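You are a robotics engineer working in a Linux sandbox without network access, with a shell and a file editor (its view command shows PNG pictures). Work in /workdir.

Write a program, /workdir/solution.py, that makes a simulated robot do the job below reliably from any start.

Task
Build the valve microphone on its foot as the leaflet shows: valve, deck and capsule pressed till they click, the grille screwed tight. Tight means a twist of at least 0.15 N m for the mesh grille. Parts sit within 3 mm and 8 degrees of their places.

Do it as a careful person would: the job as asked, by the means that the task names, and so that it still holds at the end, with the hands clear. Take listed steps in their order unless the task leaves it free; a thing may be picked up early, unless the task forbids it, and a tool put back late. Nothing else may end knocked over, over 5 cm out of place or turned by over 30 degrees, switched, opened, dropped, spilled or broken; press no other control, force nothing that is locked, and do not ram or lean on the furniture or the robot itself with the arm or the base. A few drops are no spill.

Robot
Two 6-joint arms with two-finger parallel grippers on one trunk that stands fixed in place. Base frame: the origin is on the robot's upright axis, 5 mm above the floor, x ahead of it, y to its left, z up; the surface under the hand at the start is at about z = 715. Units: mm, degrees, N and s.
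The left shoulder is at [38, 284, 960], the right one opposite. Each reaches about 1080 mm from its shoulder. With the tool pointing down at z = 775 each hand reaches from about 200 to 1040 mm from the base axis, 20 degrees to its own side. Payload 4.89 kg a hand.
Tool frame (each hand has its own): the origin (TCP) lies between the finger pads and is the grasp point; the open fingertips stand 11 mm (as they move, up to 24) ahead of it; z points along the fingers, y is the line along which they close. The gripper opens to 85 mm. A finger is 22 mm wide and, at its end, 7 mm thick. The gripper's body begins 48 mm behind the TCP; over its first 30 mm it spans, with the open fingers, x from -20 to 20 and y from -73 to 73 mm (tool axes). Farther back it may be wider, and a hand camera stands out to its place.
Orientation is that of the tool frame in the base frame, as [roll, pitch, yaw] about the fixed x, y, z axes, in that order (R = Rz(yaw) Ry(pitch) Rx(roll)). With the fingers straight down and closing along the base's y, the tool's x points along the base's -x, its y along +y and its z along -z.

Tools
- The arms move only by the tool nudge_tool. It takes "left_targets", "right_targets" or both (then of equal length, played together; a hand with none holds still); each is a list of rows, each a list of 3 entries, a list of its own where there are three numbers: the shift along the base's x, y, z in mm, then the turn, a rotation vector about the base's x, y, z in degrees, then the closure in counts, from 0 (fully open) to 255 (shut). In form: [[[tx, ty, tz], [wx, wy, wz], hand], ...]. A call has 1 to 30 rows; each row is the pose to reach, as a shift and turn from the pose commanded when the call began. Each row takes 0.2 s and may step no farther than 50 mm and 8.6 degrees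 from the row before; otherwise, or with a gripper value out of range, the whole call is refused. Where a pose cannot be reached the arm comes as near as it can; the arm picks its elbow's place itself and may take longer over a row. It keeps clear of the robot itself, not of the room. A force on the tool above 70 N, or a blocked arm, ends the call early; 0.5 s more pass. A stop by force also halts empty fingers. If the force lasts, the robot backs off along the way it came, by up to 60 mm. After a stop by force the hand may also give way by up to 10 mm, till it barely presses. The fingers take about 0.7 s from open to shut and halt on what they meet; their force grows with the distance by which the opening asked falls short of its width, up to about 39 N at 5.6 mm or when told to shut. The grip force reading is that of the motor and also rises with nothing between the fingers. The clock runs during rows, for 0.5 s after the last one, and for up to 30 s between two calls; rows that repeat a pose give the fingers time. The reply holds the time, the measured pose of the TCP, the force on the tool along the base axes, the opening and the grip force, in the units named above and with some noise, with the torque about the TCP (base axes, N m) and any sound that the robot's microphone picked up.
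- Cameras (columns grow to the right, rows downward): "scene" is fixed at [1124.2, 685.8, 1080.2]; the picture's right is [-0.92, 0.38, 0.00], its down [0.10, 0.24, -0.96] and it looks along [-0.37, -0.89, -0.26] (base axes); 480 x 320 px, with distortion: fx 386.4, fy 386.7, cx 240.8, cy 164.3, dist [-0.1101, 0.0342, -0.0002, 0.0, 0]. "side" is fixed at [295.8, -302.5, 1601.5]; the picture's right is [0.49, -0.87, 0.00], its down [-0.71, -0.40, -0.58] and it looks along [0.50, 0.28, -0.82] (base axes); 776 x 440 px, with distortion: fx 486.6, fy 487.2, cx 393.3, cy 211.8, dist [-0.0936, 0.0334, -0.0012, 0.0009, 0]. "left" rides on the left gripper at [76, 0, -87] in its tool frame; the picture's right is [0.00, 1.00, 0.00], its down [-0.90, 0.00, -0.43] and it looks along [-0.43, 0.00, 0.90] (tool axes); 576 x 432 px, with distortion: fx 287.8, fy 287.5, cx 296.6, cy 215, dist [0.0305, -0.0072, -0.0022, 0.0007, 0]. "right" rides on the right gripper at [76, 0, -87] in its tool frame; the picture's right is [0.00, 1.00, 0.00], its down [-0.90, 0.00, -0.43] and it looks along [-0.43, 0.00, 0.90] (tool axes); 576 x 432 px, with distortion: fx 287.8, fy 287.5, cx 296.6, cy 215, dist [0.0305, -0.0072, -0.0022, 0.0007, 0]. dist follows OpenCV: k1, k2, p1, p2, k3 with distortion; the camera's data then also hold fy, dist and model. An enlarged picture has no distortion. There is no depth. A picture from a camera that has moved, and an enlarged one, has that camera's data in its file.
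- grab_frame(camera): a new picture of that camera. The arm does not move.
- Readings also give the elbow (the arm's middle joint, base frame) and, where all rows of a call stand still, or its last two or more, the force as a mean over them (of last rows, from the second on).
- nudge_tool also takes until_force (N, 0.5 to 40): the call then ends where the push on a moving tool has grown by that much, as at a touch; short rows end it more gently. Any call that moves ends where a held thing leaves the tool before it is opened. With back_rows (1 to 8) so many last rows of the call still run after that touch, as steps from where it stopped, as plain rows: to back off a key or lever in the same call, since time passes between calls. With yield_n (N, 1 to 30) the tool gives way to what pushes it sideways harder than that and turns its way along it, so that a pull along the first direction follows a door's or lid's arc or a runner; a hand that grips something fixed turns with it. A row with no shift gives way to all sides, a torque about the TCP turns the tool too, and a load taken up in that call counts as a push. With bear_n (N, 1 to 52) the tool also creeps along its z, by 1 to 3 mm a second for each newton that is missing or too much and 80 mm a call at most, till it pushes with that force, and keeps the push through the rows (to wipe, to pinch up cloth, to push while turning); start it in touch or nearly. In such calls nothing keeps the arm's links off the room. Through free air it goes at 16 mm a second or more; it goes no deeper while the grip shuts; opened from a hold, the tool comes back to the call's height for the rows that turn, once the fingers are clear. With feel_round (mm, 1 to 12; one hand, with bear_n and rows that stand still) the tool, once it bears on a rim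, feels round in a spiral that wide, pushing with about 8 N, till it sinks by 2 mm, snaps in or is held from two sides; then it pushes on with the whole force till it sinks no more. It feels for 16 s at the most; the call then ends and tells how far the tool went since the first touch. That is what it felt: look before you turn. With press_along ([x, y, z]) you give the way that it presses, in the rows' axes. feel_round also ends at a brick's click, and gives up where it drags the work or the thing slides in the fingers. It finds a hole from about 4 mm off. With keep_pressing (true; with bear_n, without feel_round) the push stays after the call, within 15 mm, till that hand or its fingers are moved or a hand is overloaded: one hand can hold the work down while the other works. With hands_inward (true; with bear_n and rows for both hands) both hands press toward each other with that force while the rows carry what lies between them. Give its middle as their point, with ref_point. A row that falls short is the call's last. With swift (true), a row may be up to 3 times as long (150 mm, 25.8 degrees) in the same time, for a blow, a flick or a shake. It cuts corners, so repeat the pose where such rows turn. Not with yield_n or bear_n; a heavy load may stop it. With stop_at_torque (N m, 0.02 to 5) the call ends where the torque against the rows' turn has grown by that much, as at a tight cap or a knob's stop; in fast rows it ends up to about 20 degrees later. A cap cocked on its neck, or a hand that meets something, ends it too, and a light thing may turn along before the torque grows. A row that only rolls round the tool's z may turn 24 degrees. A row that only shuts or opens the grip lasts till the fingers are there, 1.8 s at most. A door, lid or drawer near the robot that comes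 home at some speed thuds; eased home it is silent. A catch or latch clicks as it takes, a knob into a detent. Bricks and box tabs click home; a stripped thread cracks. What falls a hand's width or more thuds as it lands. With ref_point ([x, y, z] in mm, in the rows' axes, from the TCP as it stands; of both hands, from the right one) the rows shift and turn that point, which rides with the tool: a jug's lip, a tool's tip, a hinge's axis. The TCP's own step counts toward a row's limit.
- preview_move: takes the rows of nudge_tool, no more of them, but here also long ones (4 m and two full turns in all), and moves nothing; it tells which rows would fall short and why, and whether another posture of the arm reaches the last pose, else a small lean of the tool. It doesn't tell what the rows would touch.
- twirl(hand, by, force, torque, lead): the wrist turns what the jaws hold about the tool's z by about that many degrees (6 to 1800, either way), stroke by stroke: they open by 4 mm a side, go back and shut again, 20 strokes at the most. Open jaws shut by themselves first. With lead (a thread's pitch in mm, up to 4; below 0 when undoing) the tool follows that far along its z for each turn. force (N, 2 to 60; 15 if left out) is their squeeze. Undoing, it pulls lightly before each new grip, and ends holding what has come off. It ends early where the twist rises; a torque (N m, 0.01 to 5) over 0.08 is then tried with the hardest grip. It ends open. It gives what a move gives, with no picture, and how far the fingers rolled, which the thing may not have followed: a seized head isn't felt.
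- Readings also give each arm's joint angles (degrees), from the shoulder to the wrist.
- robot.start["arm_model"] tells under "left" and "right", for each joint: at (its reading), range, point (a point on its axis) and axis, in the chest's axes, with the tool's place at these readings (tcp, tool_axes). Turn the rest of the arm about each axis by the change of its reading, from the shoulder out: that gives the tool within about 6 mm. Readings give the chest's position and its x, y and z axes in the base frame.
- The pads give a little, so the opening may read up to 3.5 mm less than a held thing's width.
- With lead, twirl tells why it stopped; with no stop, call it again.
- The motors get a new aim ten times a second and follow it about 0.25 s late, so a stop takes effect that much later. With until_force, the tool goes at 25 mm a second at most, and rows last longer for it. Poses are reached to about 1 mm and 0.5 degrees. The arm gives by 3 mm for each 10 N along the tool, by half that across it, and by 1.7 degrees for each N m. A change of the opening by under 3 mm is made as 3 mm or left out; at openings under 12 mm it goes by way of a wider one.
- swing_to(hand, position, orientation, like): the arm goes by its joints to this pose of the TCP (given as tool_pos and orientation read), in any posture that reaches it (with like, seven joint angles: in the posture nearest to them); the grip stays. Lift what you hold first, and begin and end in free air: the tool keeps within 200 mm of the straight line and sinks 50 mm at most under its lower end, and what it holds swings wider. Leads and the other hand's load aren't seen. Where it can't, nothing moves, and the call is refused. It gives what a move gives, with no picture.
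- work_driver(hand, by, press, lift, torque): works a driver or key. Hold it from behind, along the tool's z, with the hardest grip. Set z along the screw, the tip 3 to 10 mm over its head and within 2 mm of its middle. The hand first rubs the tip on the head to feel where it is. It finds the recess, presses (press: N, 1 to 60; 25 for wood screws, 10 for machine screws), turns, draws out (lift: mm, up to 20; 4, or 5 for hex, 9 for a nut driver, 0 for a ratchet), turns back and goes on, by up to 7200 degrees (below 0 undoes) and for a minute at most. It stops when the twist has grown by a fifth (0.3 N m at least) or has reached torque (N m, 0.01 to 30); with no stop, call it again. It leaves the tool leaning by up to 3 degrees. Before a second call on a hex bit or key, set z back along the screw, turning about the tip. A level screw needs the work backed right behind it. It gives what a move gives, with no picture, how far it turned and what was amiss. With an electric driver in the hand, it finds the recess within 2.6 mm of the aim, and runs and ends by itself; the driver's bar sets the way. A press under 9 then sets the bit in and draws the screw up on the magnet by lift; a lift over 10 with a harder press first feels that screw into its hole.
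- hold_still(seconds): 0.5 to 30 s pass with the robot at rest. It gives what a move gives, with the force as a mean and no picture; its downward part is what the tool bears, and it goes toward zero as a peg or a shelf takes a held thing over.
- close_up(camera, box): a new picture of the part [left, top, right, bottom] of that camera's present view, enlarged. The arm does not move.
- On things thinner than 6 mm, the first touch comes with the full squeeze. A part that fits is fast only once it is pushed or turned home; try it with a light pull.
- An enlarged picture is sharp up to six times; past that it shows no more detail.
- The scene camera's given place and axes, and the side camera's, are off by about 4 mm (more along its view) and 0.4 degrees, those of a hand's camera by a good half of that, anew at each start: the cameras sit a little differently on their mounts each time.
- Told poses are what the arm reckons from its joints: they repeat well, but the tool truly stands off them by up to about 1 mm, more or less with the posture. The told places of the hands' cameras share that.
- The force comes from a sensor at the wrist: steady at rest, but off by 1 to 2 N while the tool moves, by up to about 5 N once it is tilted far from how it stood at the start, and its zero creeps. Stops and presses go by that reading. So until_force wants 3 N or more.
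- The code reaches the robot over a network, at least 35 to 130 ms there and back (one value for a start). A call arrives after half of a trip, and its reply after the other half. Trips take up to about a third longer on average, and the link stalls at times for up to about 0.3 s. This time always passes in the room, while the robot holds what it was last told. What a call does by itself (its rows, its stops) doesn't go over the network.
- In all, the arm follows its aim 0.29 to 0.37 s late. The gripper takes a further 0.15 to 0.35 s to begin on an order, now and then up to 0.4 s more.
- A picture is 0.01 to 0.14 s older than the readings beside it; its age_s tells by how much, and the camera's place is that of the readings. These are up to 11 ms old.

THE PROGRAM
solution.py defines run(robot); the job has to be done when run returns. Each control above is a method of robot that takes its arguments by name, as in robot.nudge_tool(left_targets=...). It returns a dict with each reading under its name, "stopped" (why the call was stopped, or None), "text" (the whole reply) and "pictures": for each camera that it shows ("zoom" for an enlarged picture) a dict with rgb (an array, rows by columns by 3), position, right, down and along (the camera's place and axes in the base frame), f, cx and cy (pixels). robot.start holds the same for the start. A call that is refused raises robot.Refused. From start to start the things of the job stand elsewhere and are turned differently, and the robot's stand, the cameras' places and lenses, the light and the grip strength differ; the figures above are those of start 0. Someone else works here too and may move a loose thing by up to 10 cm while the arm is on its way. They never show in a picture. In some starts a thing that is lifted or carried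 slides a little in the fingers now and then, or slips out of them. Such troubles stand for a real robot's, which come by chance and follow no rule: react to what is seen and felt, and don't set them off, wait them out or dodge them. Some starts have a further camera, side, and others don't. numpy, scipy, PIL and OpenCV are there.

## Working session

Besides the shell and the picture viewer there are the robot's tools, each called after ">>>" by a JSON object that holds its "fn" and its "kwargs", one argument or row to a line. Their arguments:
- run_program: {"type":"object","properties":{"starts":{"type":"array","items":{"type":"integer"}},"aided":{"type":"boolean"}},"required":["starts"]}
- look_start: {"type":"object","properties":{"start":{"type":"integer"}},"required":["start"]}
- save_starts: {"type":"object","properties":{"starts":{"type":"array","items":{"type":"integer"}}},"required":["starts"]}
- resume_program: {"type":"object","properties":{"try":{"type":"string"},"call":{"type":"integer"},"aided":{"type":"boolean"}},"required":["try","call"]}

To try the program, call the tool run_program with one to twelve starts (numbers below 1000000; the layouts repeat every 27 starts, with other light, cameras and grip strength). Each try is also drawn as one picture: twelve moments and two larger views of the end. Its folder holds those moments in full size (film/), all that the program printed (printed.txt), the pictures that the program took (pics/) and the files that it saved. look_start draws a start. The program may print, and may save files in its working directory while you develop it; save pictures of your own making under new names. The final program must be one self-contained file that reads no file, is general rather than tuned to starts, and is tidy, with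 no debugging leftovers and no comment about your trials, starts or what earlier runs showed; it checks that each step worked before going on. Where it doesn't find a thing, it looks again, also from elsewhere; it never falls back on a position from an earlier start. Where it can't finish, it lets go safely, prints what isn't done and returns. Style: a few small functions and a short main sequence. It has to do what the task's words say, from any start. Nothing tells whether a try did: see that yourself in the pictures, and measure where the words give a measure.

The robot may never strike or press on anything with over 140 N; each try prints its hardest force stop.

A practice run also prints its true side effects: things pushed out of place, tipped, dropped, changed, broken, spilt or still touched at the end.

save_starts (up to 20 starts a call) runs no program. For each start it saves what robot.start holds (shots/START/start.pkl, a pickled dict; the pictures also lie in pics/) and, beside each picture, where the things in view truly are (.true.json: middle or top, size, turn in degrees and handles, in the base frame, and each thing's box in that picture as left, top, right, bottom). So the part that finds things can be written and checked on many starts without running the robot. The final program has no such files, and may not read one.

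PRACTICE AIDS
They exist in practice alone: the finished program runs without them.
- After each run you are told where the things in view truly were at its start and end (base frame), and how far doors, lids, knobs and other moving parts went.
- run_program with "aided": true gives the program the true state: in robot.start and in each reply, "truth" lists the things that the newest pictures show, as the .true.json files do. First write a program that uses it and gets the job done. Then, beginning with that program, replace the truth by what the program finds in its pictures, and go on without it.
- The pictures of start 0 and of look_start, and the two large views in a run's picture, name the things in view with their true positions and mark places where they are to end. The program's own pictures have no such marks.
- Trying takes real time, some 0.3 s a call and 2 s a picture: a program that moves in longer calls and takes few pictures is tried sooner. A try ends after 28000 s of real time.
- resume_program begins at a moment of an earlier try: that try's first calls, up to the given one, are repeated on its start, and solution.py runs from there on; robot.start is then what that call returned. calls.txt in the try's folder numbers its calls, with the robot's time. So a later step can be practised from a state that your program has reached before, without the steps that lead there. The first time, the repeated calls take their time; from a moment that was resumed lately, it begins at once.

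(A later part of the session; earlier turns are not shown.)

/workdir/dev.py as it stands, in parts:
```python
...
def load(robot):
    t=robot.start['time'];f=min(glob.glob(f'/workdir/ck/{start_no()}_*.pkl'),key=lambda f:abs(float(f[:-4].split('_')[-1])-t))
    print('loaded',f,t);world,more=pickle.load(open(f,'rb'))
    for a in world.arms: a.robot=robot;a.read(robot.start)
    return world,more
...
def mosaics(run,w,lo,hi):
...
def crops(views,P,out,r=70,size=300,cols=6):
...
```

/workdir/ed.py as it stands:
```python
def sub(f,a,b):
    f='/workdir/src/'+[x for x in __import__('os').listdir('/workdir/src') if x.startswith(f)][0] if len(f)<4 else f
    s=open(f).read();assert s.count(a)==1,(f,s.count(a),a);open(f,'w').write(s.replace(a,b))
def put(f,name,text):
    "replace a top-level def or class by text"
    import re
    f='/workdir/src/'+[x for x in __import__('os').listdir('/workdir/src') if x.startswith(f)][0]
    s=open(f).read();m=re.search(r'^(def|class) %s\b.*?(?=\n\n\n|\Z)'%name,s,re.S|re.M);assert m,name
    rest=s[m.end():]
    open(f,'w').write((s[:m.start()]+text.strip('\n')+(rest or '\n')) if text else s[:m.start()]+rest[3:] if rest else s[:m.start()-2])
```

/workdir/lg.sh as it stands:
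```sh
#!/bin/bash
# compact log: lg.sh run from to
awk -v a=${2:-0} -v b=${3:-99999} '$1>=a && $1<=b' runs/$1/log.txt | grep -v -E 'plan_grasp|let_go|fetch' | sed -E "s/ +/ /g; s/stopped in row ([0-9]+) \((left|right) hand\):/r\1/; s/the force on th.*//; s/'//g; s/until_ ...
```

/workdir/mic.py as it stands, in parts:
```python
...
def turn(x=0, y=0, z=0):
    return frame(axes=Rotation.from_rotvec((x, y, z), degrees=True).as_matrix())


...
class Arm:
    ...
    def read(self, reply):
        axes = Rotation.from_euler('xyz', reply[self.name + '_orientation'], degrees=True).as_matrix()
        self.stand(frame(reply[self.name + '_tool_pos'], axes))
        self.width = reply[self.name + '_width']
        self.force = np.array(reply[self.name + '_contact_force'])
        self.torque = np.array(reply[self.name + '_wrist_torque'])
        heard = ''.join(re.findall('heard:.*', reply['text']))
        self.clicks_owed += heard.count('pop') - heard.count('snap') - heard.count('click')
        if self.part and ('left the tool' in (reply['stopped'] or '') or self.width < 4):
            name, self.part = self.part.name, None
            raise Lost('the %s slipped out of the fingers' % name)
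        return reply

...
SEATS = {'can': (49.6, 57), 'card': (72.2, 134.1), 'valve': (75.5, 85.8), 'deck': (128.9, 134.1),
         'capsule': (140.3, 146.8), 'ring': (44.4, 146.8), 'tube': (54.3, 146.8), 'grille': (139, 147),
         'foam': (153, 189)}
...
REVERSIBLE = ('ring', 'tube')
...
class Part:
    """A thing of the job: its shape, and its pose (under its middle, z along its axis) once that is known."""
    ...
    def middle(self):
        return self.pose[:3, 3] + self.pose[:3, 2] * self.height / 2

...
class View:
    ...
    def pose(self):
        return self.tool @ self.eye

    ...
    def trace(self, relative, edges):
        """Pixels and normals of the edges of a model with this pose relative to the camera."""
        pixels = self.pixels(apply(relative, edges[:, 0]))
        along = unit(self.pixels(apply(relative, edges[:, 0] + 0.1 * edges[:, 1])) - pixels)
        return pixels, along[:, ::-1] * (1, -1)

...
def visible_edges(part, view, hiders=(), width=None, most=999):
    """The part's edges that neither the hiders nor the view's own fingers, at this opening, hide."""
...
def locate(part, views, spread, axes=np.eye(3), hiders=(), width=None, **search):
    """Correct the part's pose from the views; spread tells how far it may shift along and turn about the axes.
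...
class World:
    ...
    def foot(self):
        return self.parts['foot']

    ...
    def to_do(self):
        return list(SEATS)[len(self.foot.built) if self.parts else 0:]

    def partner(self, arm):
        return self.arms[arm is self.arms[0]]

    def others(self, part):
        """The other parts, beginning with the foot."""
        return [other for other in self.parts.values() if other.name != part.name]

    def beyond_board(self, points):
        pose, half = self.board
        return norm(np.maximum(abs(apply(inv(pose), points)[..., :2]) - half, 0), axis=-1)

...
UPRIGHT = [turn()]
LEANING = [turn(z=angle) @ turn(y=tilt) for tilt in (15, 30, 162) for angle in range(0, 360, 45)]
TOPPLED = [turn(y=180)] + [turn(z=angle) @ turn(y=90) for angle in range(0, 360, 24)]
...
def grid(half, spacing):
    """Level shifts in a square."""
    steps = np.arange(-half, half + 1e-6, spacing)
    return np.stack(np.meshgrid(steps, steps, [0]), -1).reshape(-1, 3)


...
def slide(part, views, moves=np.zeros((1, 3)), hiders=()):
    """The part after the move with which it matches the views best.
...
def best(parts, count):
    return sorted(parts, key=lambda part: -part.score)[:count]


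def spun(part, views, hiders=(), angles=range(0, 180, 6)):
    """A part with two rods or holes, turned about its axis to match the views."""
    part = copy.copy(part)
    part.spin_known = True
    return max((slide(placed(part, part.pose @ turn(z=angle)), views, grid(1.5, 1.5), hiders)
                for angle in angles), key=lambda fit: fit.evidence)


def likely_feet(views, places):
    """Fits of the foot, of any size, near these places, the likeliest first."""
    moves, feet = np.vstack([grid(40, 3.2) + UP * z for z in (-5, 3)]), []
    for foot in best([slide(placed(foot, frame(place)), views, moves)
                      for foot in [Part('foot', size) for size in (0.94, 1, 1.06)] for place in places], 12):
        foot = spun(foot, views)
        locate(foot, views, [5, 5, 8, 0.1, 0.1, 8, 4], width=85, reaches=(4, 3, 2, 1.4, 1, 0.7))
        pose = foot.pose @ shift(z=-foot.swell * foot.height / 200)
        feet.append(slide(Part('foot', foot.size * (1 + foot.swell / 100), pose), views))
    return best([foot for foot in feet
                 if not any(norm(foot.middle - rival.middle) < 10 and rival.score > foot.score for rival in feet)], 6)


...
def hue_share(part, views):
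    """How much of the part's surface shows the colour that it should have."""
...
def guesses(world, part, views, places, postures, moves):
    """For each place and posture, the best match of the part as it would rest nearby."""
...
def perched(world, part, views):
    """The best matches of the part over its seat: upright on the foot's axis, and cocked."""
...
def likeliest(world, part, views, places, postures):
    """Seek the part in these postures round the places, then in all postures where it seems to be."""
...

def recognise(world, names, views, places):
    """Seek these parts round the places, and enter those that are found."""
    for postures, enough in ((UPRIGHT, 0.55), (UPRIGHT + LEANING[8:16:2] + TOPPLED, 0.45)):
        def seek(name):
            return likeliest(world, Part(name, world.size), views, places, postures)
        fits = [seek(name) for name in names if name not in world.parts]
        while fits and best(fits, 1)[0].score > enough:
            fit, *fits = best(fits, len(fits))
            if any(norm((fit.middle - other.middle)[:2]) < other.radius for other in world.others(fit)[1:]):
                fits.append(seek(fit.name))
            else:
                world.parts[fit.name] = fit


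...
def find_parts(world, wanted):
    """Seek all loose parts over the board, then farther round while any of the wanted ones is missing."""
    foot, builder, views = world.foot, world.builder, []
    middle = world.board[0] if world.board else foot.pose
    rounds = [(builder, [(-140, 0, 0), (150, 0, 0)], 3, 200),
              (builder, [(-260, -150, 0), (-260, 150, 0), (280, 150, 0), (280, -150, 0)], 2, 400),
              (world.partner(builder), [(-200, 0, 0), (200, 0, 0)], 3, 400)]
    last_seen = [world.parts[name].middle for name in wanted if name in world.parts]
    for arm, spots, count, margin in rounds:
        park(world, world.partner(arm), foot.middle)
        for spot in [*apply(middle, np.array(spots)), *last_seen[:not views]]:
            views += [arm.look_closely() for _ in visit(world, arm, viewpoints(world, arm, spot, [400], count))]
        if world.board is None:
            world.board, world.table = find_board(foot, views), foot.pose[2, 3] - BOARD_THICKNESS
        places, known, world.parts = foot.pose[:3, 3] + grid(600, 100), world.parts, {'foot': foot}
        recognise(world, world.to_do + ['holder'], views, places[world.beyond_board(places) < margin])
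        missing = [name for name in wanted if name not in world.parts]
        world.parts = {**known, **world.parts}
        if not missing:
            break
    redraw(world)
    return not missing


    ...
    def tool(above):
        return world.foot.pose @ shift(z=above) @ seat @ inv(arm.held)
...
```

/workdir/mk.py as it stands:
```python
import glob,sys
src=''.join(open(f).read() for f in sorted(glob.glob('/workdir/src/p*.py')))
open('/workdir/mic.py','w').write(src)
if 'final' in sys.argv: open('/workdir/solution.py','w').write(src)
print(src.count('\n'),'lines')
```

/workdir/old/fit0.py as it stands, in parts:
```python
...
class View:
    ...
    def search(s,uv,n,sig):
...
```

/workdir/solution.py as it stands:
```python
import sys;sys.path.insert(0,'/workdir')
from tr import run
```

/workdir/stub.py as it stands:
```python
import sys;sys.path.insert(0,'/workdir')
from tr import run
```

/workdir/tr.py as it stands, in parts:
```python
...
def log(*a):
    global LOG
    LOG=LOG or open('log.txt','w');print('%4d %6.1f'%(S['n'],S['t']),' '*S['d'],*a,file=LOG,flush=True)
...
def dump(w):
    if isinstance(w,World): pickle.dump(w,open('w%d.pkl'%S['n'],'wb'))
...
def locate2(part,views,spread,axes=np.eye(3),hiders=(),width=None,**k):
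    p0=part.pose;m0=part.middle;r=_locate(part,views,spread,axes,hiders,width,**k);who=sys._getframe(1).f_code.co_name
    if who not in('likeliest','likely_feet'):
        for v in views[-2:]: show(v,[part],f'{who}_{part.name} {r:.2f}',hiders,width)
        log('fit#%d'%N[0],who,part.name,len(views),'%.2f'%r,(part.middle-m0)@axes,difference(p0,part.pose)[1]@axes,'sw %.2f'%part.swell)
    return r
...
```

View /workdir/v/a.png

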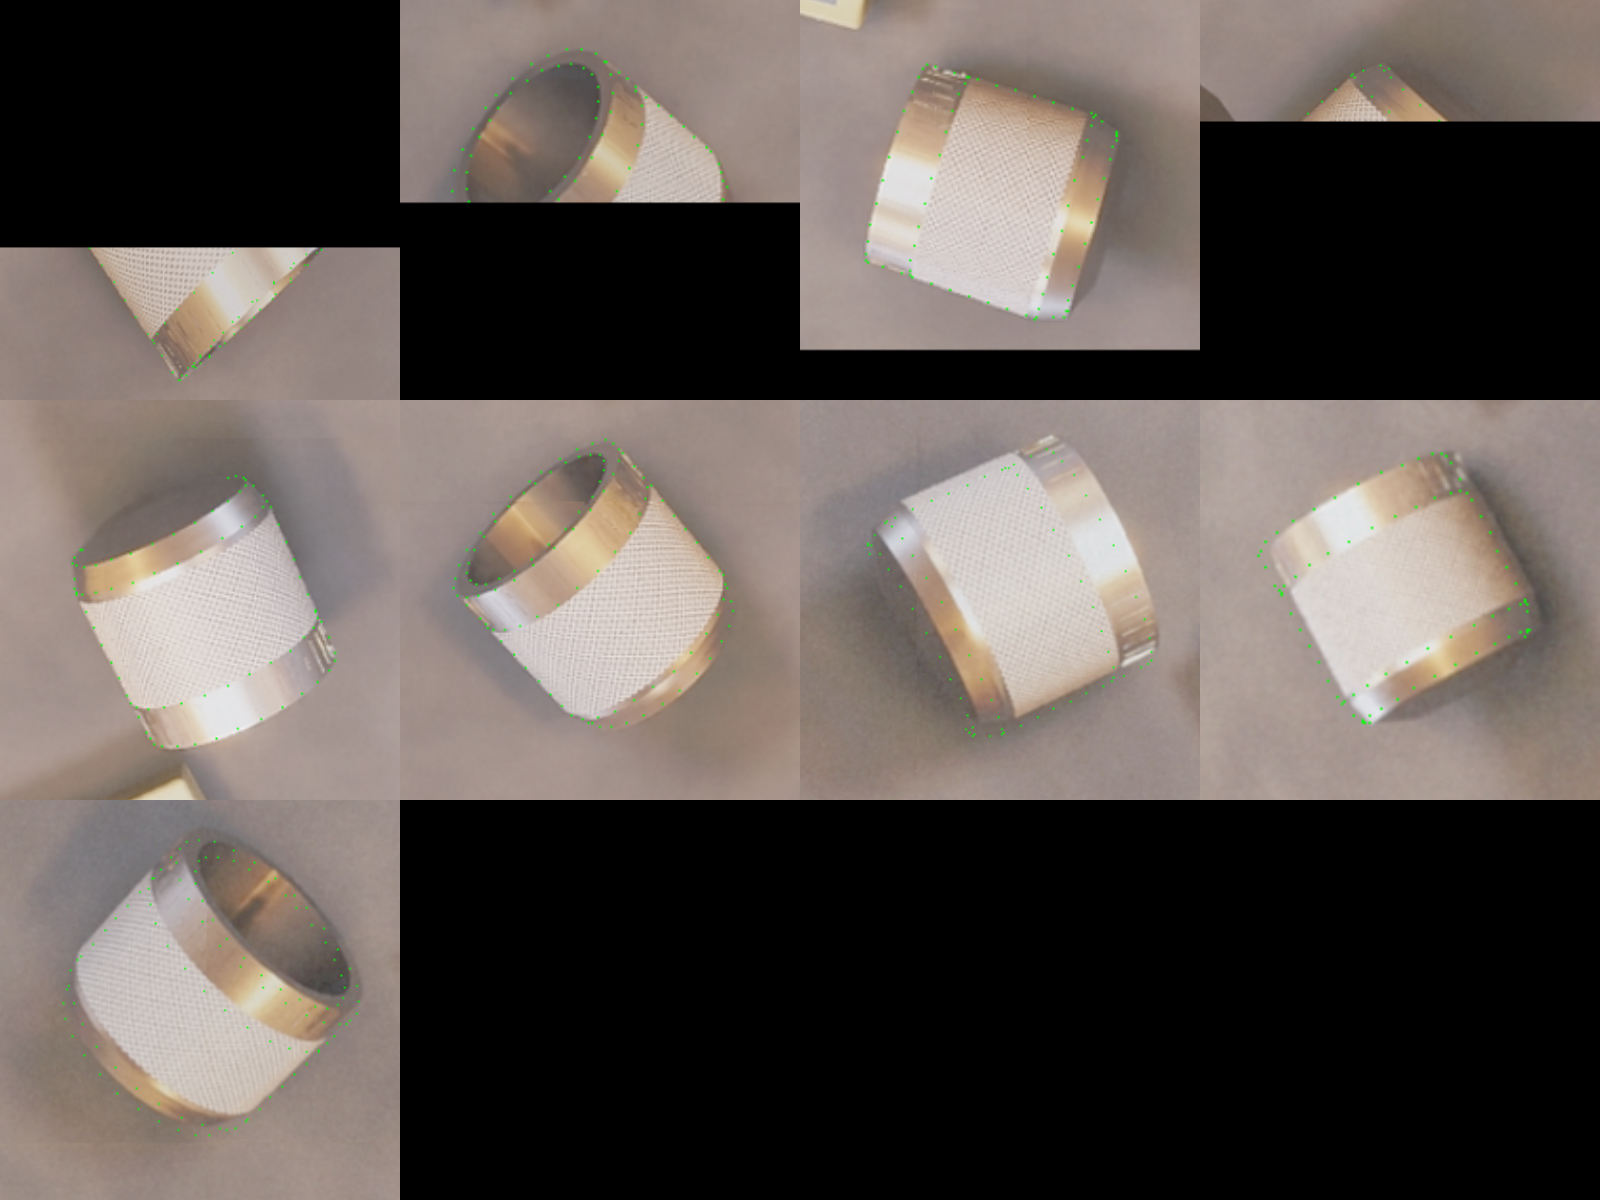

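```bash
cd /workdir && cat > t58.py <<'EOF'
from dev import *
import sys
R=collections.defaultdict(list)
for d in sorted(sum((glob.glob(f'runs/{r}_start*') for r in sys.argv[1:]),[])):
    n=int(d.split('start')[1]);t=re.findall(r'(\d+) +([\d.]+)\s+CHECKPOINT',open(d+'/log.txt').read())
    if not t: continue
    w=pickle.load(open(f'ck/{n}_{t[0][1]}.pkl','rb'))[0];c0=int(re.findall(r'(\d+) +[\d.]+\s+find_parts',open(d+'/log.txt').read())[0])
    for k in SEATS: R[k].append((round(float(getattr(w.parts.get(k),'score',0)),2),n))
    if int(t[0][0])-c0>60: R['rounds'].append((int(t[0][0])-c0,d[5:]))
for k,v in R.items(): v.sort();print(k,v[:9],v[len(v)//2])
EOF
python3 t58.py 099 100 101 102 103
```

```text
can [(0.57, 103), (0.59, 51), (0.59, 119), (0.59, 122), (0.59, 126), (0.6, 99), (0.6, 112), (0.6, 119), (0.6, 120)] (0.73, 48)
card [(0.53, 126), (0.57, 118), (0.58, 122), (0.59, 110), (0.6, 99), (0.6, 113), (0.61, 127), (0.62, 100), (0.62, 124)] (0.71, 49)
valve [(0.52, 123), (0.53, 99), (0.57, 78), (0.58, 114), (0.58, 114), (0.58, 127), (0.6, 49), (0.6, 100), (0.6, 113)] (0.63, 131)
deck [(0.48, 112), (0.6, 78), (0.6, 116), (0.6, 125), (0.61, 49), (0.63, 115), (0.64, 76), (0.64, 77), (0.64, 103)] (0.7, 79)
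capsule [(0.5, 113), (0.5, 125), (0.5, 131), (0.51, 50), (0.53, 117), (0.54, 106), (0.55, 49), (0.55, 79), (0.56, 75)] (0.62, 77)
ring [(0.61, 49), (0.64, 127), (0.68, 100), (0.74, 50), (0.78, 131), (0.79, 51), (0.79, 77), (0.79, 103), (0.79, 105)] (0.83, 75)
tube [(0.69, 50), (0.69, 104), (0.69, 128), (0.7, 77), (0.72, 111), (0.72, 124), (0.73, 101), (0.73, 124), (0.74, 74)] (0.78, 121)
grille [(0.48, 113), (0.5, 114), (0.5, 128), (0.51, 101), (0.51, 114), (0.51, 114), (0.55, 50), (0.62, 111), (0.62, 131)] (0.67, 79)
foam [(0.69, 127), (0.7, 78), (0.71, 123), (0.72, 74), (0.72, 108), (0.72, 111), (0.72, 118), (0.73, 75), (0.73, 76)] (0.76, 116)
rounds [(116, '103_start114'), (117, '103_start131'), (118, '102_start120')] (117, '103_start131')
```

```bash
cd /workdir && cat > t59.py <<'EOF'
"features of true and false candidates in saved surveys"
import os;os.environ['OPENBLAS_NUM_THREADS']='1'
from dev import *
import sys,time
cv2.setNumThreads(1)
for job in sys.argv[1:]:
    run,names=job.split(':');d='runs/'+run
    n=int(d.split('start')[1]);L=open(d+'/log.txt').read();t=re.findall(r'(\d+) +([\d.]+)\s+CHECKPOINT',L)
    w=pickle.load(open(f'ck/{n}_{t[0][1]}.pkl','rb'))[0];c0=int(re.findall(r'(\d+) +[\d.]+\s+find_parts',L)[0])
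    V=mosaics(run,w,c0,int(t[0][0]));places=w.foot.pose[:3,3]+grid(600,100);places=places[w.beyond_board(places)<400]
    for name in names.split(','):
        true=w.parts.pop(name);P=true.middle if (n,name)!=(114,'grille') else np.array([554,44,753.]);part=Part(name,w.size)
        for U in [V[:6]]+[V]*(len(V)>6):
            t0=time.time();G=best(guesses(w,part,U,places,UPRIGHT+LEANING[8:16:2]+TOPPLED,grid(49,2.8)),9999);C=[];t1=time.time()
            for g in G:
                if all(norm(g.middle-c.middle)>20 for c in C): C.append(g)
                if len(C)>40: break
            rank=next((k for k,c in enumerate(C) if norm(c.middle-P)<20),99);out=[]
            for k,c in enumerate(C):
                if k<8 or k==rank:
                    F=best(guesses(w,part,U,[c.middle],UPRIGHT+LEANING+TOPPLED+[turn(z=12)@p for p in TOPPLED[1:]],grid(16,2)),3);o=[]
                    for f in F:
                        s=locate(f,U,[4,4,3,8,8,0.01,0.3],f.pose[:3,:3],w.others(part),85,reaches=(2,1.3,0.8,0.5));f=slide(f,U,hiders=w.others(part))
                        o.append((f.score,hue_share(f,U),s,sum(len(visible_edges(f,v,w.others(part),85))>10 for v in U),f.evidence,k==rank,*f.middle))
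                    out.append(max(o))
            out=np.array(out);pickle.dump(out,open(f'data/c_{run}_{name}_{len(U)}.pkl','wb'));tot=out[:,0]+.3*np.minimum(out[:,1],.4);T=out[:,5]>0
            print(run,name,len(U),'rank',rank,'%.0fs+%.0fs'%(t1-t0,time.time()-t1),'TRUE',tot[T],out[T][:,2:4].ravel(),'FALSE',' '.join('%.2f/%.2f/%d'%(a,b[2],b[3]) for a,b in sorted(zip(tot[~T],out[~T].tolist()))[::-1][:4]),flush=True)
        w.parts[name]=true
EOF
(timeout 570 python3 t59.py 103_start114:grille,valve 101_start113:grille,capsule 103_start128:grille 100_start101:grille 101_start112:deck,can > o1 2>&1 &
timeout 570 python3 t59.py 102_start125:capsule,deck 103_start131:capsule,grille 102_start123:valve 100_start99:valve 103_start126:card,can 102_start120:capsule > o2 2>&1; wait); cat o1 o2
```

```text
103_start114 grille 6 rank 12 23s+3s TRUE [0.49] [0.61 3.  ] FALSE 0.52/0.50/2 0.50/0.31/2 0.48/0.36/2 0.47/0.24/2
103_start114 grille 14 rank 10 48s+4s TRUE [0.52] [0.64 6.  ] FALSE 0.52/0.50/2 0.50/0.21/4 0.47/0.24/2 0.45/0.24/2
103_start114 valve 6 rank 0 19s+4s TRUE [0.66] [0.76 5.  ] FALSE 0.46/0.22/2 0.43/0.22/2 0.42/0.20/2 0.40/0.37/2
103_start114 valve 14 rank 0 38s+5s TRUE [0.66] [0.78 7.  ] FALSE 0.46/0.22/6 0.46/0.28/5 0.46/0.22/2 0.43/0.42/5
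101_start113 grille 6 rank 0 24s+5s TRUE [0.48] [0.51 3.  ] FALSE 0.48/0.33/2 0.48/0.43/1 0.42/0.36/1 0.41/0.30/2
101_start113 capsule 6 rank 0 26s+3s TRUE [0.5] [0.45 5.  ] FALSE 0.40/0.45/1 0.37/0.46/1 0.32/0.26/3 0.30/0.86/1
103_start128 grille 6 rank 3 23s+3s TRUE [0.5] [0.66 3.  ] FALSE 0.42/0.36/2 0.40/0.19/3 0.38/0.29/2 0.36/0.18/2
100_start101 grille 6 rank 2 25s+2s TRUE [0.51] [0.66 3.  ] FALSE 0.43/0.45/2 0.41/0.18/3 0.37/0.45/1 0.37/0.28/2
101_start112 deck 6 rank 0 24s+4s TRUE [0.48] [0.63 6.  ] FALSE 0.45/0.45/1 0.35/0.54/1 0.34/0.66/1 0.33/0.63/1
101_start112 can 6 rank 0 19s+2s TRUE [0.57] [0.67 5.  ] FALSE 0.31/0.57/1 0.29/0.57/1 0.25/0.25/4 0.25/0.26/1
102_start125 capsule 6 rank 0 25s+2s TRUE [0.49] [0.48 4.  ] FALSE 0.42/0.32/2 0.37/0.31/1 0.28/0.46/1 0.28/0.39/1
102_start125 deck 6 rank 0 22s+2s TRUE [0.6] [0.64 4.  ] FALSE 0.45/0.50/1 0.39/0.61/1 0.39/0.60/1 0.37/0.21/2
103_start131 capsule 6 rank 10 26s+3s TRUE [0.5] [0.46 3.  ] FALSE 0.39/0.57/1 0.35/0.67/1 0.33/0.53/1 0.32/0.20/3
103_start131 capsule 14 rank 0 47s+6s TRUE [0.5] [0.48 6.  ] FALSE 0.33/0.25/2 0.28/0.20/7 0.28/0.20/7 0.27/0.37/2
103_start131 grille 6 rank 5 26s+3s TRUE [0.6] [0.72 3.  ] FALSE 0.48/0.58/1 0.43/0.55/1 0.42/0.28/2 0.42/0.30/2
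103_start131 grille 14 rank 1 47s+5s TRUE [0.62] [0.59 6.  ] FALSE 0.48/0.29/2 0.38/0.25/4 0.36/0.30/3 0.32/0.31/3
102_start123 valve 6 rank 0 21s+4s TRUE [0.52] [0.67 5.  ] FALSE 0.41/0.23/3 0.38/0.25/2 0.37/0.26/3 0.35/0.28/3
100_start99 valve 6 rank 0 24s+3s TRUE [0.53] [0.65 4.  ] FALSE 0.44/0.41/1 0.44/0.29/2 0.41/0.50/1 0.40/0.14/4
103_start126 card 6 rank 0 16s+3s TRUE [0.53] [0.59 5.  ] FALSE 0.48/0.24/2 0.36/0.51/1 0.33/0.45/2 0.31/0.29/4
103_start126 can 6 rank 0 18s+3s TRUE [0.6] [0.66 5.  ] FALSE 0.38/0.38/3 0.32/0.71/1 0.32/0.39/4 0.27/0.50/1
102_start120 capsule 6 rank 0 22s+3s TRUE [0.57] [0.5 4. ] FALSE 0.38/0.53/2 0.34/0.46/2 0.33/0.36/3 0.30/0.41/2
102_start120 capsule 14 rank 0 50s+4s TRUE [0.59] [0.5 8. ] FALSE 0.38/0.53/2 0.35/0.21/3 0.34/0.23/4 0.32/0.26/3
```

```bash
cd /workdir && cat > t57.py <<'EOF'
from dev import *
run='103_start114';w=pickle.load(open(f'runs/{run}/w498.pkl','rb'))
V=pickle.load(open('data/m114.pkl','rb'));P=np.array([554,44,753.]);L,R=w.arms
print([np.allclose(v.eye,L.eye) for v in V])
for v in V[17:]:
    if np.allclose(v.eye,L.eye): v.tool=v.tool@L.told_eye@inv(R.told_eye);v.eye=R.eye
del w.parts['grille']
for U in (V[:17],V[17:],V):
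    f=likeliest(w,Part('grille',w.size),U,[P],UPRIGHT+LEANING[8:16:2]+TOPPLED)
    print(len(U),f.middle,f.pose[:3,2],f.score,f.evidence,locate(f,U,[4,4,3,8,8,0.01,0.3],f.pose[:3,:3],(),85,reaches=(2,1.3,0.8,0.5)))
crops(V,w.foot.middle*0+(1252,309,766),'v/a.png',70,200,8)
EOF
python3 t57.py
```

```text
[True, True, True, True, True, True, True, True, True, True, True, True, True, True, True, True, True, True, True, True, True, True, True]
17 [553.62  43.17 752.71] [-0.99  0.1  -0.01] 0.49605394395016833 134.07881927490234 0.599188893627093
6 [553.87  44.81 752.22] [-1.    0.09 -0.  ] 0.509983909963765 145.70555114746094 0.6209662613711706
23 [553.69  43.39 752.79] [-1.    0.1  -0.01] 0.48613312299552175 219.86510467529297 0.5207180568295325
```

View /workdir/v/a.png

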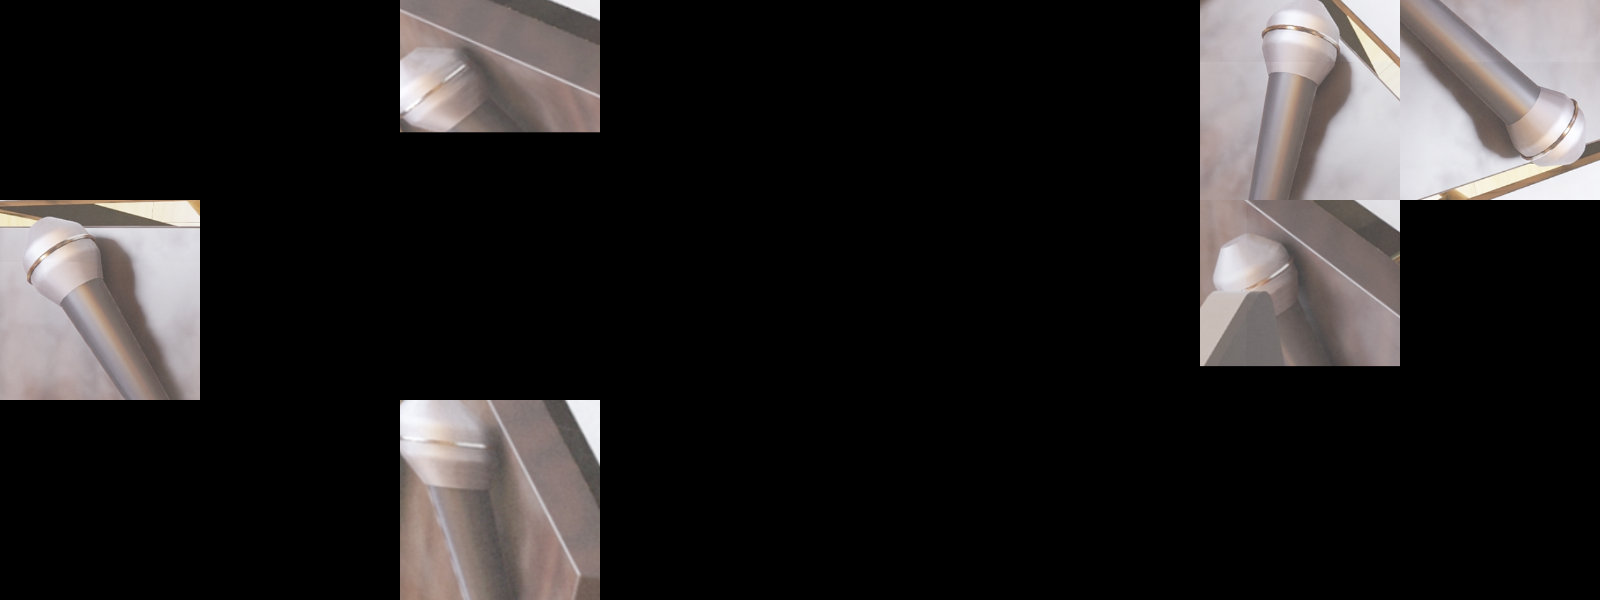

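```bash
cd /workdir && python3 - <<'EOF'
from ed import *
sub('p6','''def spun(part''','''def best_apart(parts, count, gap):
    """The best of the parts, no two of them within the gap."""
    chosen = []
    for part in best(parts, None):
        if len(chosen) < count and all(norm(part.middle - other.middle) > gap for other in chosen):
            chosen.append(part)
    return chosen


def spun(part''')
sub('p6','''    return best([foot for foot in feet
                 if not any(norm(foot.middle - rival.middle) < 10 and rival.score > foot.score for rival in feet)], 6)''','''    return best_apart(feet, 6, 10)''')
put('p6','likeliest','''
def rated(fit, views, others):
    """The fit, refined; its score weighs its edges, its colour, and how many of the views bear it out."""
    support = locate(fit, views, [4, 4, 3, 8, 8, 0.01, 0.3], fit.pose[:3, :3], others, 85, reaches=(2, 1.3, 0.8, 0.5))
    sights = sum(len(visible_edges(fit, view, others, 85)) > 10 for view in views)
    fit = slide(fit, views, hiders=others)
    fit.score += 0.3 * min(hue_share(fit, views), 0.4) + support * sights / (sights + 1)
    return fit


def likeliest(world, part, views, places, postures, count):
    """Seek the part in these postures round the places, then in all postures at so many spots where it may be."""
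    rough = best_apart(guesses(world, part, views, places, postures, grid(49, 2.8)), count, 20)
    postures = UPRIGHT + LEANING + TOPPLED + [turn(z=12) @ posture for posture in TOPPLED[1:]]
    fits = perched(world, part, views) if part.name == world.to_do[0] else []
    for rank, guess in enumerate(rough):
        fits += best(guesses(world, part, views, [guess.middle], postures, grid(16, 2)), max(8 - rank, 3))
    fits = [rated(fit, views, world.others(part)) for fit in fits]
    return max(fits, key=lambda fit: (fit.score > best(fits, 1)[0].score - 0.06, fit.evidence))
''')
sub('p6','''def recognise(world, names, views, places):
    """Seek these parts round the places, and enter those that are found."""
    for postures, enough in ((UPRIGHT, 0.55), (UPRIGHT + LEANING[8:16:2] + TOPPLED, 0.45)):
        def seek(name):
            return likeliest(world, Part(name, world.size), views, places, postures)''','''def recognise(world, names, views, places, least):
    """Seek these parts round the places, and enter those that score at least so much."""
    for postures, count, enough in ((UPRIGHT, 2, 1), (UPRIGHT + LEANING[8:16:2] + TOPPLED, 24, least)):
        def seek(name):
            return likeliest(world, Part(name, world.size), views, places, postures, count)''')
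sub('p7','''    rounds = [(builder, [(-140, 0, 0), (150, 0, 0)], 3, 200),
              (builder, [(-260, -150, 0), (-260, 150, 0), (280, 150, 0), (280, -150, 0)], 2, 400),
              (world.partner(builder), [(-200, 0, 0), (200, 0, 0)], 3, 400)]''','''    rounds = [(builder, [(-140, 0, 0), (150, 0, 0)], 3, 200, 0.83),
              (builder, [(-260, -150, 0), (-260, 150, 0), (280, 150, 0), (280, -150, 0)], 2, 400, 0.8),
              (world.partner(builder), [(-200, 0, 0), (200, 0, 0)], 3, 400, 0.72)]''')
sub('p7','for arm, spots, count, margin in rounds:','for arm, spots, count, margin, least in rounds:')
sub('p7','places[world.beyond_board(places) < margin])','places[world.beyond_board(places) < margin], least)')
EOF
python3 mk.py
sed -i "s/not in('likeliest','likely_feet')/not in('rated','likely_feet')/" tr.py
cat > t60.py <<'EOF'
"replay recognition of saved surveys, compare with what the run found"
import os;os.environ['OPENBLAS_NUM_THREADS']='1'
from dev import *
import sys,time
cv2.setNumThreads(1)
for run in sys.argv[1:]:
    d='runs/'+run;t0=time.time()
    n=int(d.split('start')[1]);L=open(d+'/log.txt').read();t=re.findall(r'(\d+) +([\d.]+)\s+CHECKPOINT',L)
    w=pickle.load(open(f'ck/{n}_{t[0][1]}.pkl','rb'))[0];c0=int(re.findall(r'(\d+) +[\d.]+\s+find_parts',L)[0])
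    V=mosaics(run,w,c0,int(t[0][0]))[:6];places=w.foot.pose[:3,3]+grid(600,100);places=places[w.beyond_board(places)<200]
    old=w.parts;w.parts={'foot':w.foot};recognise(w,w.to_do+['holder'],V,places,.83);out=[]
    for k in [*SEATS,'holder']:
        p,o=w.parts.get(k),old.get(k)
        if not p: out.append(k+' MISSING');continue
        e=(norm(p.middle-o.middle),np.degrees(np.arccos(np.clip((abs if k in (*REVERSIBLE,'holder') else float)(p.pose[:3,2]@o.pose[:3,2]),-1,1)))) if o else (99,99)
        out.append('%s %.2f'%(k[:3],p.score)+(' DIFF %.0f/%.0f'%e if e[0]>2 or e[1]>8 else ''))
    print(run,*out,'%.0fs'%(time.time()-t0),flush=True)
EOF
(python3 t60.py 103_start114 101_start113 103_start128 100_start101 101_start112 100_start99 100_start100 100_start102 100_start103 100_start104 100_start105 100_start106 101_start107 101_start108 > o1 2>&1 &
python3 t60.py 102_start125 103_start131 102_start123 102_start120 101_start109 101_start110 101_start111 101_start115 101_start116 102_start117 102_start118 102_start119 102_start121 102_start122 > o2 2>&1; wait); cat o1 o2
```

```text
1918 lines
Still running in the background as job /tmp/bash_jobs.1000/76c8cbedc297 (pid 11754).
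```

```bash
cd /workdir && cat o1 o2
```

```text
103_start114 can 1.42 car 1.26 val 1.29 dec 1.30 cap 1.17 rin 1.49 tub 1.43 gri 0.94 DIFF 747/89 foa 1.52 hol 1.30 55s
101_start113 can 1.17 car 1.00 val 1.11 dec 1.27 cap 0.87 rin 1.35 tub 1.36 gri 0.86 foa 1.30 hol 1.08 93s
103_start128 can 1.35 car 1.21 val 1.22 dec 1.17 cap 1.13 rin 1.51 tub 1.18 gri 0.99 foa 1.38 hol 1.24 91s
100_start101 can 1.33 car 1.14 val 1.15 dec 1.21 cap 1.04 rin 1.54 tub 1.34 gri 1.01 foa 1.38 hol 1.22 63s
101_start112 can 1.12 car 1.39 val 1.37 dec 1.02 cap 1.08 rin 1.49 tub 1.52 gri 1.30 foa 1.40 hol 1.22 32s
100_start99 can 1.12 car 1.10 val 1.05 dec 1.37 cap 1.15 rin 1.40 tub 1.44 gri 1.19 foa 1.42 hol 1.23 29s
100_start100 can 1.24 car 1.12 val 1.09 dec 1.23 cap 1.15 rin 1.22 tub 1.43 gri 1.15 foa 1.26 hol 1.05 32s
100_start102 can 1.38 car 1.46 val 1.35 dec 1.47 cap 1.05 rin 1.46 tub 1.52 gri 1.24 foa 1.38 hol 1.30 30s
100_start103 can 0.96 car 1.08 val 1.14 dec 1.13 cap 1.03 rin 1.42 tub 1.46 gri 1.21 foa 1.25 hol 1.17 55s
100_start104 can 1.35 car 1.18 val 1.24 dec 1.21 cap 1.12 rin 1.48 tub 1.42 gri 1.21 foa 1.51 hol 1.18 59s
100_start105 can 1.14 car 1.28 val 1.35 dec 1.31 cap 1.04 rin 1.40 tub 1.53 gri 1.11 foa 1.44 hol 1.21 56s
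100_start106 can 1.29 car 1.51 val 1.34 dec 1.44 cap 0.98 rin 1.44 tub 1.54 gri 1.28 foa 1.48 hol 1.34 63s
101_start107 can 1.09 car 1.24 val 1.14 dec 1.29 cap 1.13 rin 1.36 tub 1.41 gri 1.16 foa 1.24 hol 1.09 30s
101_start108 can 1.35 car 1.46 val 1.27 dec 1.44 cap 1.26 rin 1.40 tub 1.49 gri 1.16 foa 1.31 hol 1.29 34s
102_start125 can 1.37 car 1.29 val 1.20 dec 1.11 cap 0.93 rin 1.45 tub 1.46 gri 1.08 foa 1.32 hol 1.18 66s
103_start131 can 1.19 car 1.18 val 1.02 dec 1.12 cap 0.85 rin 1.39 tub 1.02 DIFF 369/90 gri 1.14 foa 1.27 hol 1.10 63s
102_start123 can 1.30 car 1.26 val 1.08 dec 1.26 cap 1.21 rin 1.41 tub 1.51 gri 1.21 foa 1.33 hol 1.26 31s
102_start120 can 1.08 car 1.34 val 1.12 dec 1.31 cap 0.98 rin 1.53 tub 1.37 gri 1.19 foa 1.38 hol 1.19 107s
101_start109 can 1.21 car 1.51 val 1.27 dec 1.27 cap 1.29 rin 1.52 tub 1.30 gri 1.19 foa 1.36 hol 1.31 34s
101_start110 can 1.25 DIFF 0/179 car 1.14 val 1.23 dec 1.33 cap 1.18 rin 1.46 tub 1.42 gri 1.24 foa 1.35 hol 1.27 57s
101_start111 can 1.20 car 1.21 val 1.09 dec 1.11 cap 1.21 rin 1.35 tub 1.36 gri 1.16 foa 1.38 hol 1.12 61s
101_start115 can 1.30 car 1.05 val 1.19 dec 1.17 cap 1.10 rin 1.42 tub 1.47 gri 1.32 foa 1.16 hol 1.22 30s
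101_start116 can 1.29 car 1.28 val 1.26 dec 1.16 cap 0.99 rin 1.45 tub 1.45 gri 1.20 foa 1.33 hol 1.22 56s
102_start117 can 1.42 car 1.46 val 1.31 dec 1.46 cap 1.12 rin 1.48 tub 1.48 gri 1.30 foa 1.41 hol 1.32 58s
102_start118 can 1.19 car 1.00 val 1.17 dec 1.21 cap 1.00 rin 1.40 tub 1.42 gri 1.16 foa 1.31 hol 1.15 64s
102_start119 can 0.99 car 1.37 val 1.40 dec 1.52 cap 1.21 rin 1.52 tub 1.49 gri 1.25 foa 1.45 hol 1.38 57s
102_start121 can 1.25 car 1.30 val 1.18 dec 1.18 cap 1.01 rin 1.31 tub 1.30 gri 1.02 foa 1.17 hol 1.12 29s
102_start122 can 1.16 DIFF 0/179 car 1.10 val 1.29 dec 1.21 cap 1.13 rin 1.42 tub 1.38 gri 1.20 foa 1.16 hol 1.28 29s
```

```bash
cd /workdir && cat > t61.py <<'EOF'
from dev import *
run='103_start131';d='runs/'+run
n=int(d.split('start')[1]);L=open(d+'/log.txt').read();t=re.findall(r'(\d+) +([\d.]+)\s+CHECKPOINT',L)
w=pickle.load(open(f'ck/{n}_{t[0][1]}.pkl','rb'))[0];c0=int(re.findall(r'(\d+) +[\d.]+\s+find_parts',L)[0])
V=mosaics(run,w,c0,int(t[0][0]))[:6];places=w.foot.pose[:3,3]+grid(600,100);places=places[w.beyond_board(places)<200]
old=w.parts;print({k:p.middle.round().tolist() for k,p in old.items()});w.parts={'foot':w.foot}
f=likeliest(w,Part('tube',w.size),V,places,UPRIGHT,2);print(f.middle,f.pose[:3,2],f.score,f.evidence,slide(f,V,hiders=w.others(f)).score,hue_share(f,V))
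g=rated(copy.copy(old['tube']),V,[w.foot]);print(g.middle,g.score,g.evidence)
for v in V:
    v.sketch
    for q in v.trace(inv(v.pose)@f.pose,visible_edges(f,v,[w.foot],most=400))[0]: cv2.circle(v.rgb,tuple(np.round(q).astype(int).tolist()),0,(0,255,0),-1)
crops(V,f.middle,'v/a.png',70,400,3)
EOF
python3 t61.py; for r in 101_start110 102_start122; do W=130 ./lg.sh $r 0 230 | grep -A4 "examine .* can$" | head -12; done
```

```text
{'foot': [727.0, -218.0, 798.0], 'ring': [570.0, -224.0, 733.0], 'foam': [725.0, -345.0, 756.0], 'deck': [939.0, -126.0, 726.0], 'can': [712.0, -119.0, 740.0], 'card': [869.0, -50.0, 730.0], 'valve': [804.0, -155.0, 751.0], 'grille': [499.0, -271.0, 749.0], 'holder': [863.0, -228.0, 734.0], 'tube': [556.0, -397.0, 741.0], 'capsule': [853.0, -358.0, 726.0]}
[ 924.06 -416.49  765.63] [ 0.3  -0.37  0.88] 1.0162524876742904 128.68514251708984 0.4626910812467512 0.968944099378882
[ 556.03 -397.08  741.  ] 1.348324375081103 284.5093078613281
 150 200.4 examine left can
 156 217.3 fit#4 fit_nearby can 2 0.67 [-1.08 -0.55 -0.08] [0.69 0.31 -0.] sw -2.22
 156 217.3 fit#6 fit_nearby can 2 0.74 [1.07 -0.53 0.09] [-0.94 0.66 0.] sw -2.11
 156 217.3 fit#8 examine can 2 0.74 [-0.04 -0. -0.01] [-0.11 0.13 0.] sw -2.30
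 156 217.3 pick left can grip(tilt 119 cost 42) 0.00
--
 168 246.7 examine left can
 174 260.0 fit#13 fit_nearby can 2 0.87 [0.29 -0.56 -0.25] [-0.02 0.39 0.] sw -2.02
 174 260.0 fit#15 examine can 2 0.87 [0.01 -0. 0.] [0. 0. -0.] sw -2.04
 174 260.0 pick left can grip(tilt 45 cost 27) 1.00
 178 271.6 fit#16 pick can 1 0.77 [-0.19 0.39 0.1] [0.02 0.11 -0.] sw -2.16
 130 184.5 examine right can
 137 202.8 fit#4 fit_nearby can 2 0.63 [1.88 1.06 -1.07] [-0.6 1.52 0.] sw 0.12
 137 202.8 fit#6 fit_nearby can 2 0.76 [-1.83 1.06 1.06] [0.64 1.58 -0.] sw 0.04
 137 202.8 fit#8 examine can 2 0.74 [0.08 -0.01 -0.01] [0.04 0.09 -0.] sw -0.01
 137 202.8 pick right can grip(tilt 104 cost 60) 0.00
--
 150 239.3 examine left can
 156 253.6 fit#13 fit_nearby can 2 0.68 [-0.7 0.15 -0.16] [0.41 -0.13 -0.] sw -2.15
 156 253.6 fit#15 examine can 2 0.66 [-0.02 -0. 0.] [-0.02 0.03 0.] sw -2.21
 156 253.6 pick left can grip(tilt 45 cost 28) 1.00
 159 258.9 fit#16 pick can 1 0.84 [0.12 -0.03 0.09] [-0.49 0.56 -0.] sw -2.09
```

View /workdir/v/a.png

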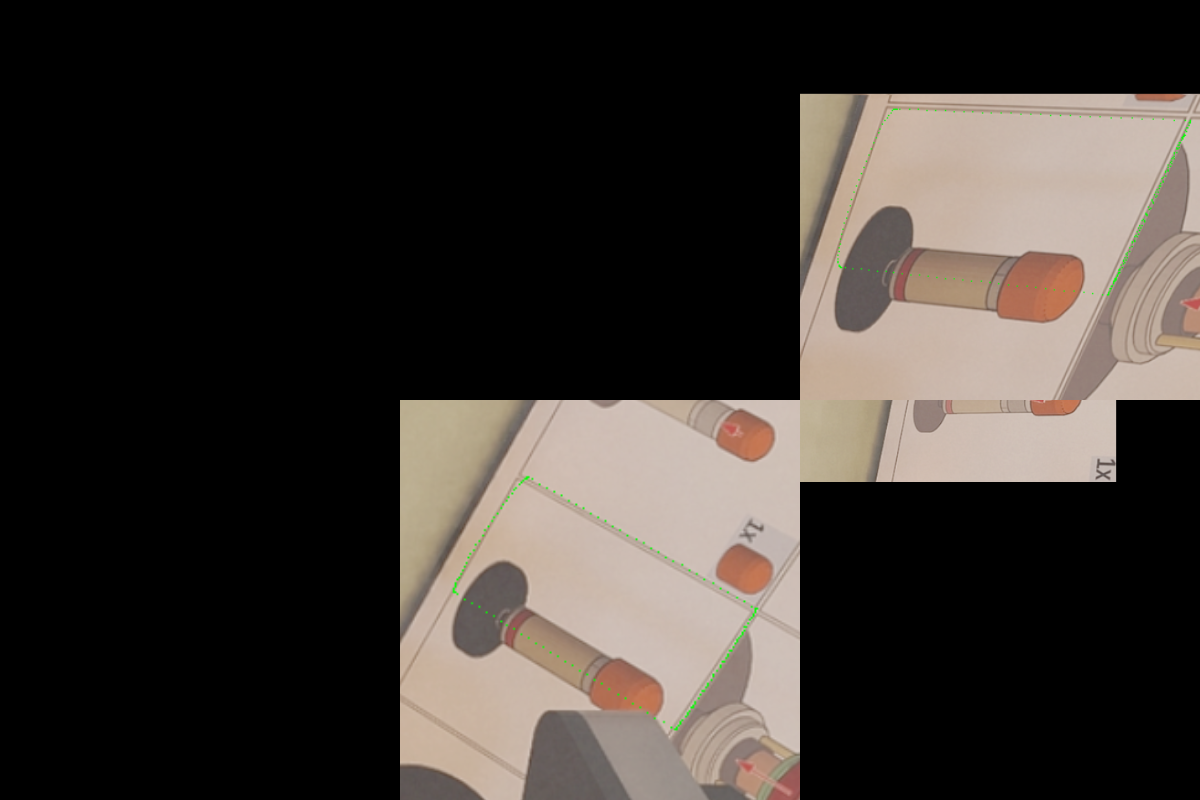

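```bash
cd /workdir && python3 - <<'EOF'
from ed import *
sub('p6','((UPRIGHT, 2, 1), ','((UPRIGHT, 2, 1.1), ')
EOF
python3 mk.py
cat > t62.py <<'EOF'
"replay the searches after a mishap"
import os;os.environ['OPENBLAS_NUM_THREADS']='1'
from dev import *
import sys,time
cv2.setNumThreads(1)
for d in sorted(sum((glob.glob(f'runs/{r}_start*') for r in sys.argv[1:]),[])):
    if d.endswith('114'): continue
    L=open(d+'/log.txt').read()
    for m in re.finditer(r'(\d+) +[\d.]+ +!! Lost (.*)\n',L):
        if 'gripped' in m[2]: continue
        name=next(k for k in list(SEATS)[::-1] if 'the '+k in m[2]);f=f'{d}/w{m[1]}.pkl';r=re.search(r'(\d+) +[\d.]+ +find_parts\n *(\d+) ',L[m.end():])
        if not os.path.exists(f) or not r: continue
        w=pickle.load(open(f,'rb'));t0=time.time()
        for a in w.arms: a.part=None
        V=mosaics(d[5:],w,int(r[1]),int(r[2]));n=len(V);V=V[:9];places=w.foot.pose[:3,3]+grid(600,100);places=places[w.beyond_board(places)<200]
        w.parts.pop(name);recognise(w,[name],V,places,0);p=w.parts[name]
        print(d[5:],m[2],n,'%.2f'%p.score,(p.middle-w.foot.pose[:3,3]).round(),'up %.2f'%p.pose[2,2],'%.0fs'%(time.time()-t0),flush=True)
EOF
(timeout 570 python3 t62.py 098 099 100 > o1 2>&1 & timeout 570 python3 t62.py 101 102 103 > o2 2>&1; wait); cat o1 o2 | sed 's/ out of the fingers//'
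```

```text
1918 lines
098_start20 the can has been moved  9 1.29 [-75. 148.  -2.] up 1.00 10s
098_start25 the deck slipped  9 1.21 [-224.   80.   -4.] up -1.00 10s
098_start25 the grille slipped  9 1.07 [-196. -123.   11.] up -0.00 64s
098_start47 the card has been moved  9 1.43 [155.  45.   7.] up 1.00 13s
098_start47 the foam is not on the foot  9 0.86 [ 11.  12. 189.] up 0.88 60s
098_start49 the grille does not sit in the fingers as it should  9 1.31 [-120.  160.   15.] up 1.00 11s
098_start49 the grille has been moved  9 1.28 [-206.  151.   14.] up 1.00 10s
098_start49 the grille is not where it was  9 1.28 [-206.  151.   14.] up 1.00 9s
098_start53 the can has been moved  9 1.48 [171. 184.  -1.] up 1.00 11s
099_start48 the capsule does not sit in the fingers as it should  9 1.20 [ 56. -92.  10.] up 1.00 11s
099_start50 the fingers missed the can  9 1.56 [66. 97. 11.] up 1.00 11s
099_start50 the grille is not where it was  17 1.03 [-238.  -50.   19.] up 0.96 65s
099_start50 the foam slipped  9 1.57 [  -0. -127.   27.] up 1.00 13s
099_start50 the foam slipped  9 1.52 [ 117. -178.   14.] up 1.00 11s
099_start51 the ring has been moved  9 1.49 [-337.  -46.   -7.] up -1.00 11s
099_start75 the capsule does not sit in the fingers as it should  9 1.11 [ 57. -93.  10.] up 1.00 10s
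099_start75 the grille does not come free  9 1.21 [  0.  -1. 173.] up 1.00 11s
099_start76 the tube is not where it was  9 1.51 [-311.  116.   31.] up -1.00 10s
099_start80 the grille slipped  9 0.97 [-164. -200.   13.] up -0.00 62s
100_start100 the can slipped  9 1.33 [192.  62.  11.] up 1.00 10s
100_start102 the card has been moved  9 1.48 [ 4. 89.  7.] up 1.00 11s
100_start103 the deck slipped  9 1.18 [-49. 243.  -1.] up -1.00 10s
100_start104 the foam has been moved  9 1.54 [ -70. -126.   27.] up 1.00 11s
100_start105 the capsule has been moved  9 1.24 [ 57. -60.  11.] up 0.82 13s
100_start106 the fingers missed the capsule  9 1.34 [ 71. 241.  -3.] up 1.00 9s
100_start49 the foam is not on the foot  7 1.49 [-72. -83.  26.] up -1.00 9s
100_start49 the foam is not on the foot  9 1.42 [-73. -83.  26.] up -1.00 14s
101_start107 the foam slipped  9 1.38 [  26. -137.   27.] up 1.00 14s
101_start108 the card has been moved  9 1.42 [-62. 142.  -4.] up 1.00 10s
101_start111 the can has been moved  9 1.43 [ -16. -188.   -0.] up 1.00 8s
101_start111 the foam slipped  9 1.31 [ -0.   0. 186.] up 1.00 9s
101_start115 the foam is not where it was  9 1.55 [  -7. -131.   27.] up 1.00 13s
101_start116 the foam slipped  9 1.44 [ -66. -133.   24.] up 1.00 11s
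102_start118 the deck has been moved  9 1.21 [ 30. 306.  -4.] up 1.00 10s
102_start119 the foam slipped  9 1.65 [-119.   15.   27.] up 1.00 14s
102_start121 the can has been moved  9 1.35 [ 13. 236.  -1.] up 1.00 11s
102_start123 the deck has been moved  9 1.19 [-13. 222.  -3.] up 1.00 12s
102_start124 the fingers missed the deck  9 1.38 [-19. 159.  -3.] up 1.00 11s
103_start119 the can slipped  9 1.20 [113. 163.  -0.] up -0.01 11s
103_start124 the fingers missed the can  9 1.43 [166. -66.  11.] up 1.00 10s
103_start127 the foam slipped  9 1.40 [ -13. -158.   27.] up 1.00 14s
103_start131 the can slipped  9 1.25 [-15.  98.  11.] up 1.00 10s
103_start131 the can slipped  9 1.23 [ -8. 104.  11.] up 1.00 10s
103_start132 the tube is not where it was  9 1.56 [-116.  -41.   41.] up 1.00 13s
```

```bash
cd /workdir && cp src/*.py bak/c16/ && cp stub.py solution.py && awk 'length>120' mic.py; python3 -m pyflakes mic.py 2>&1 | head -3
```

```text
python3.13: No module named pyflakes
```

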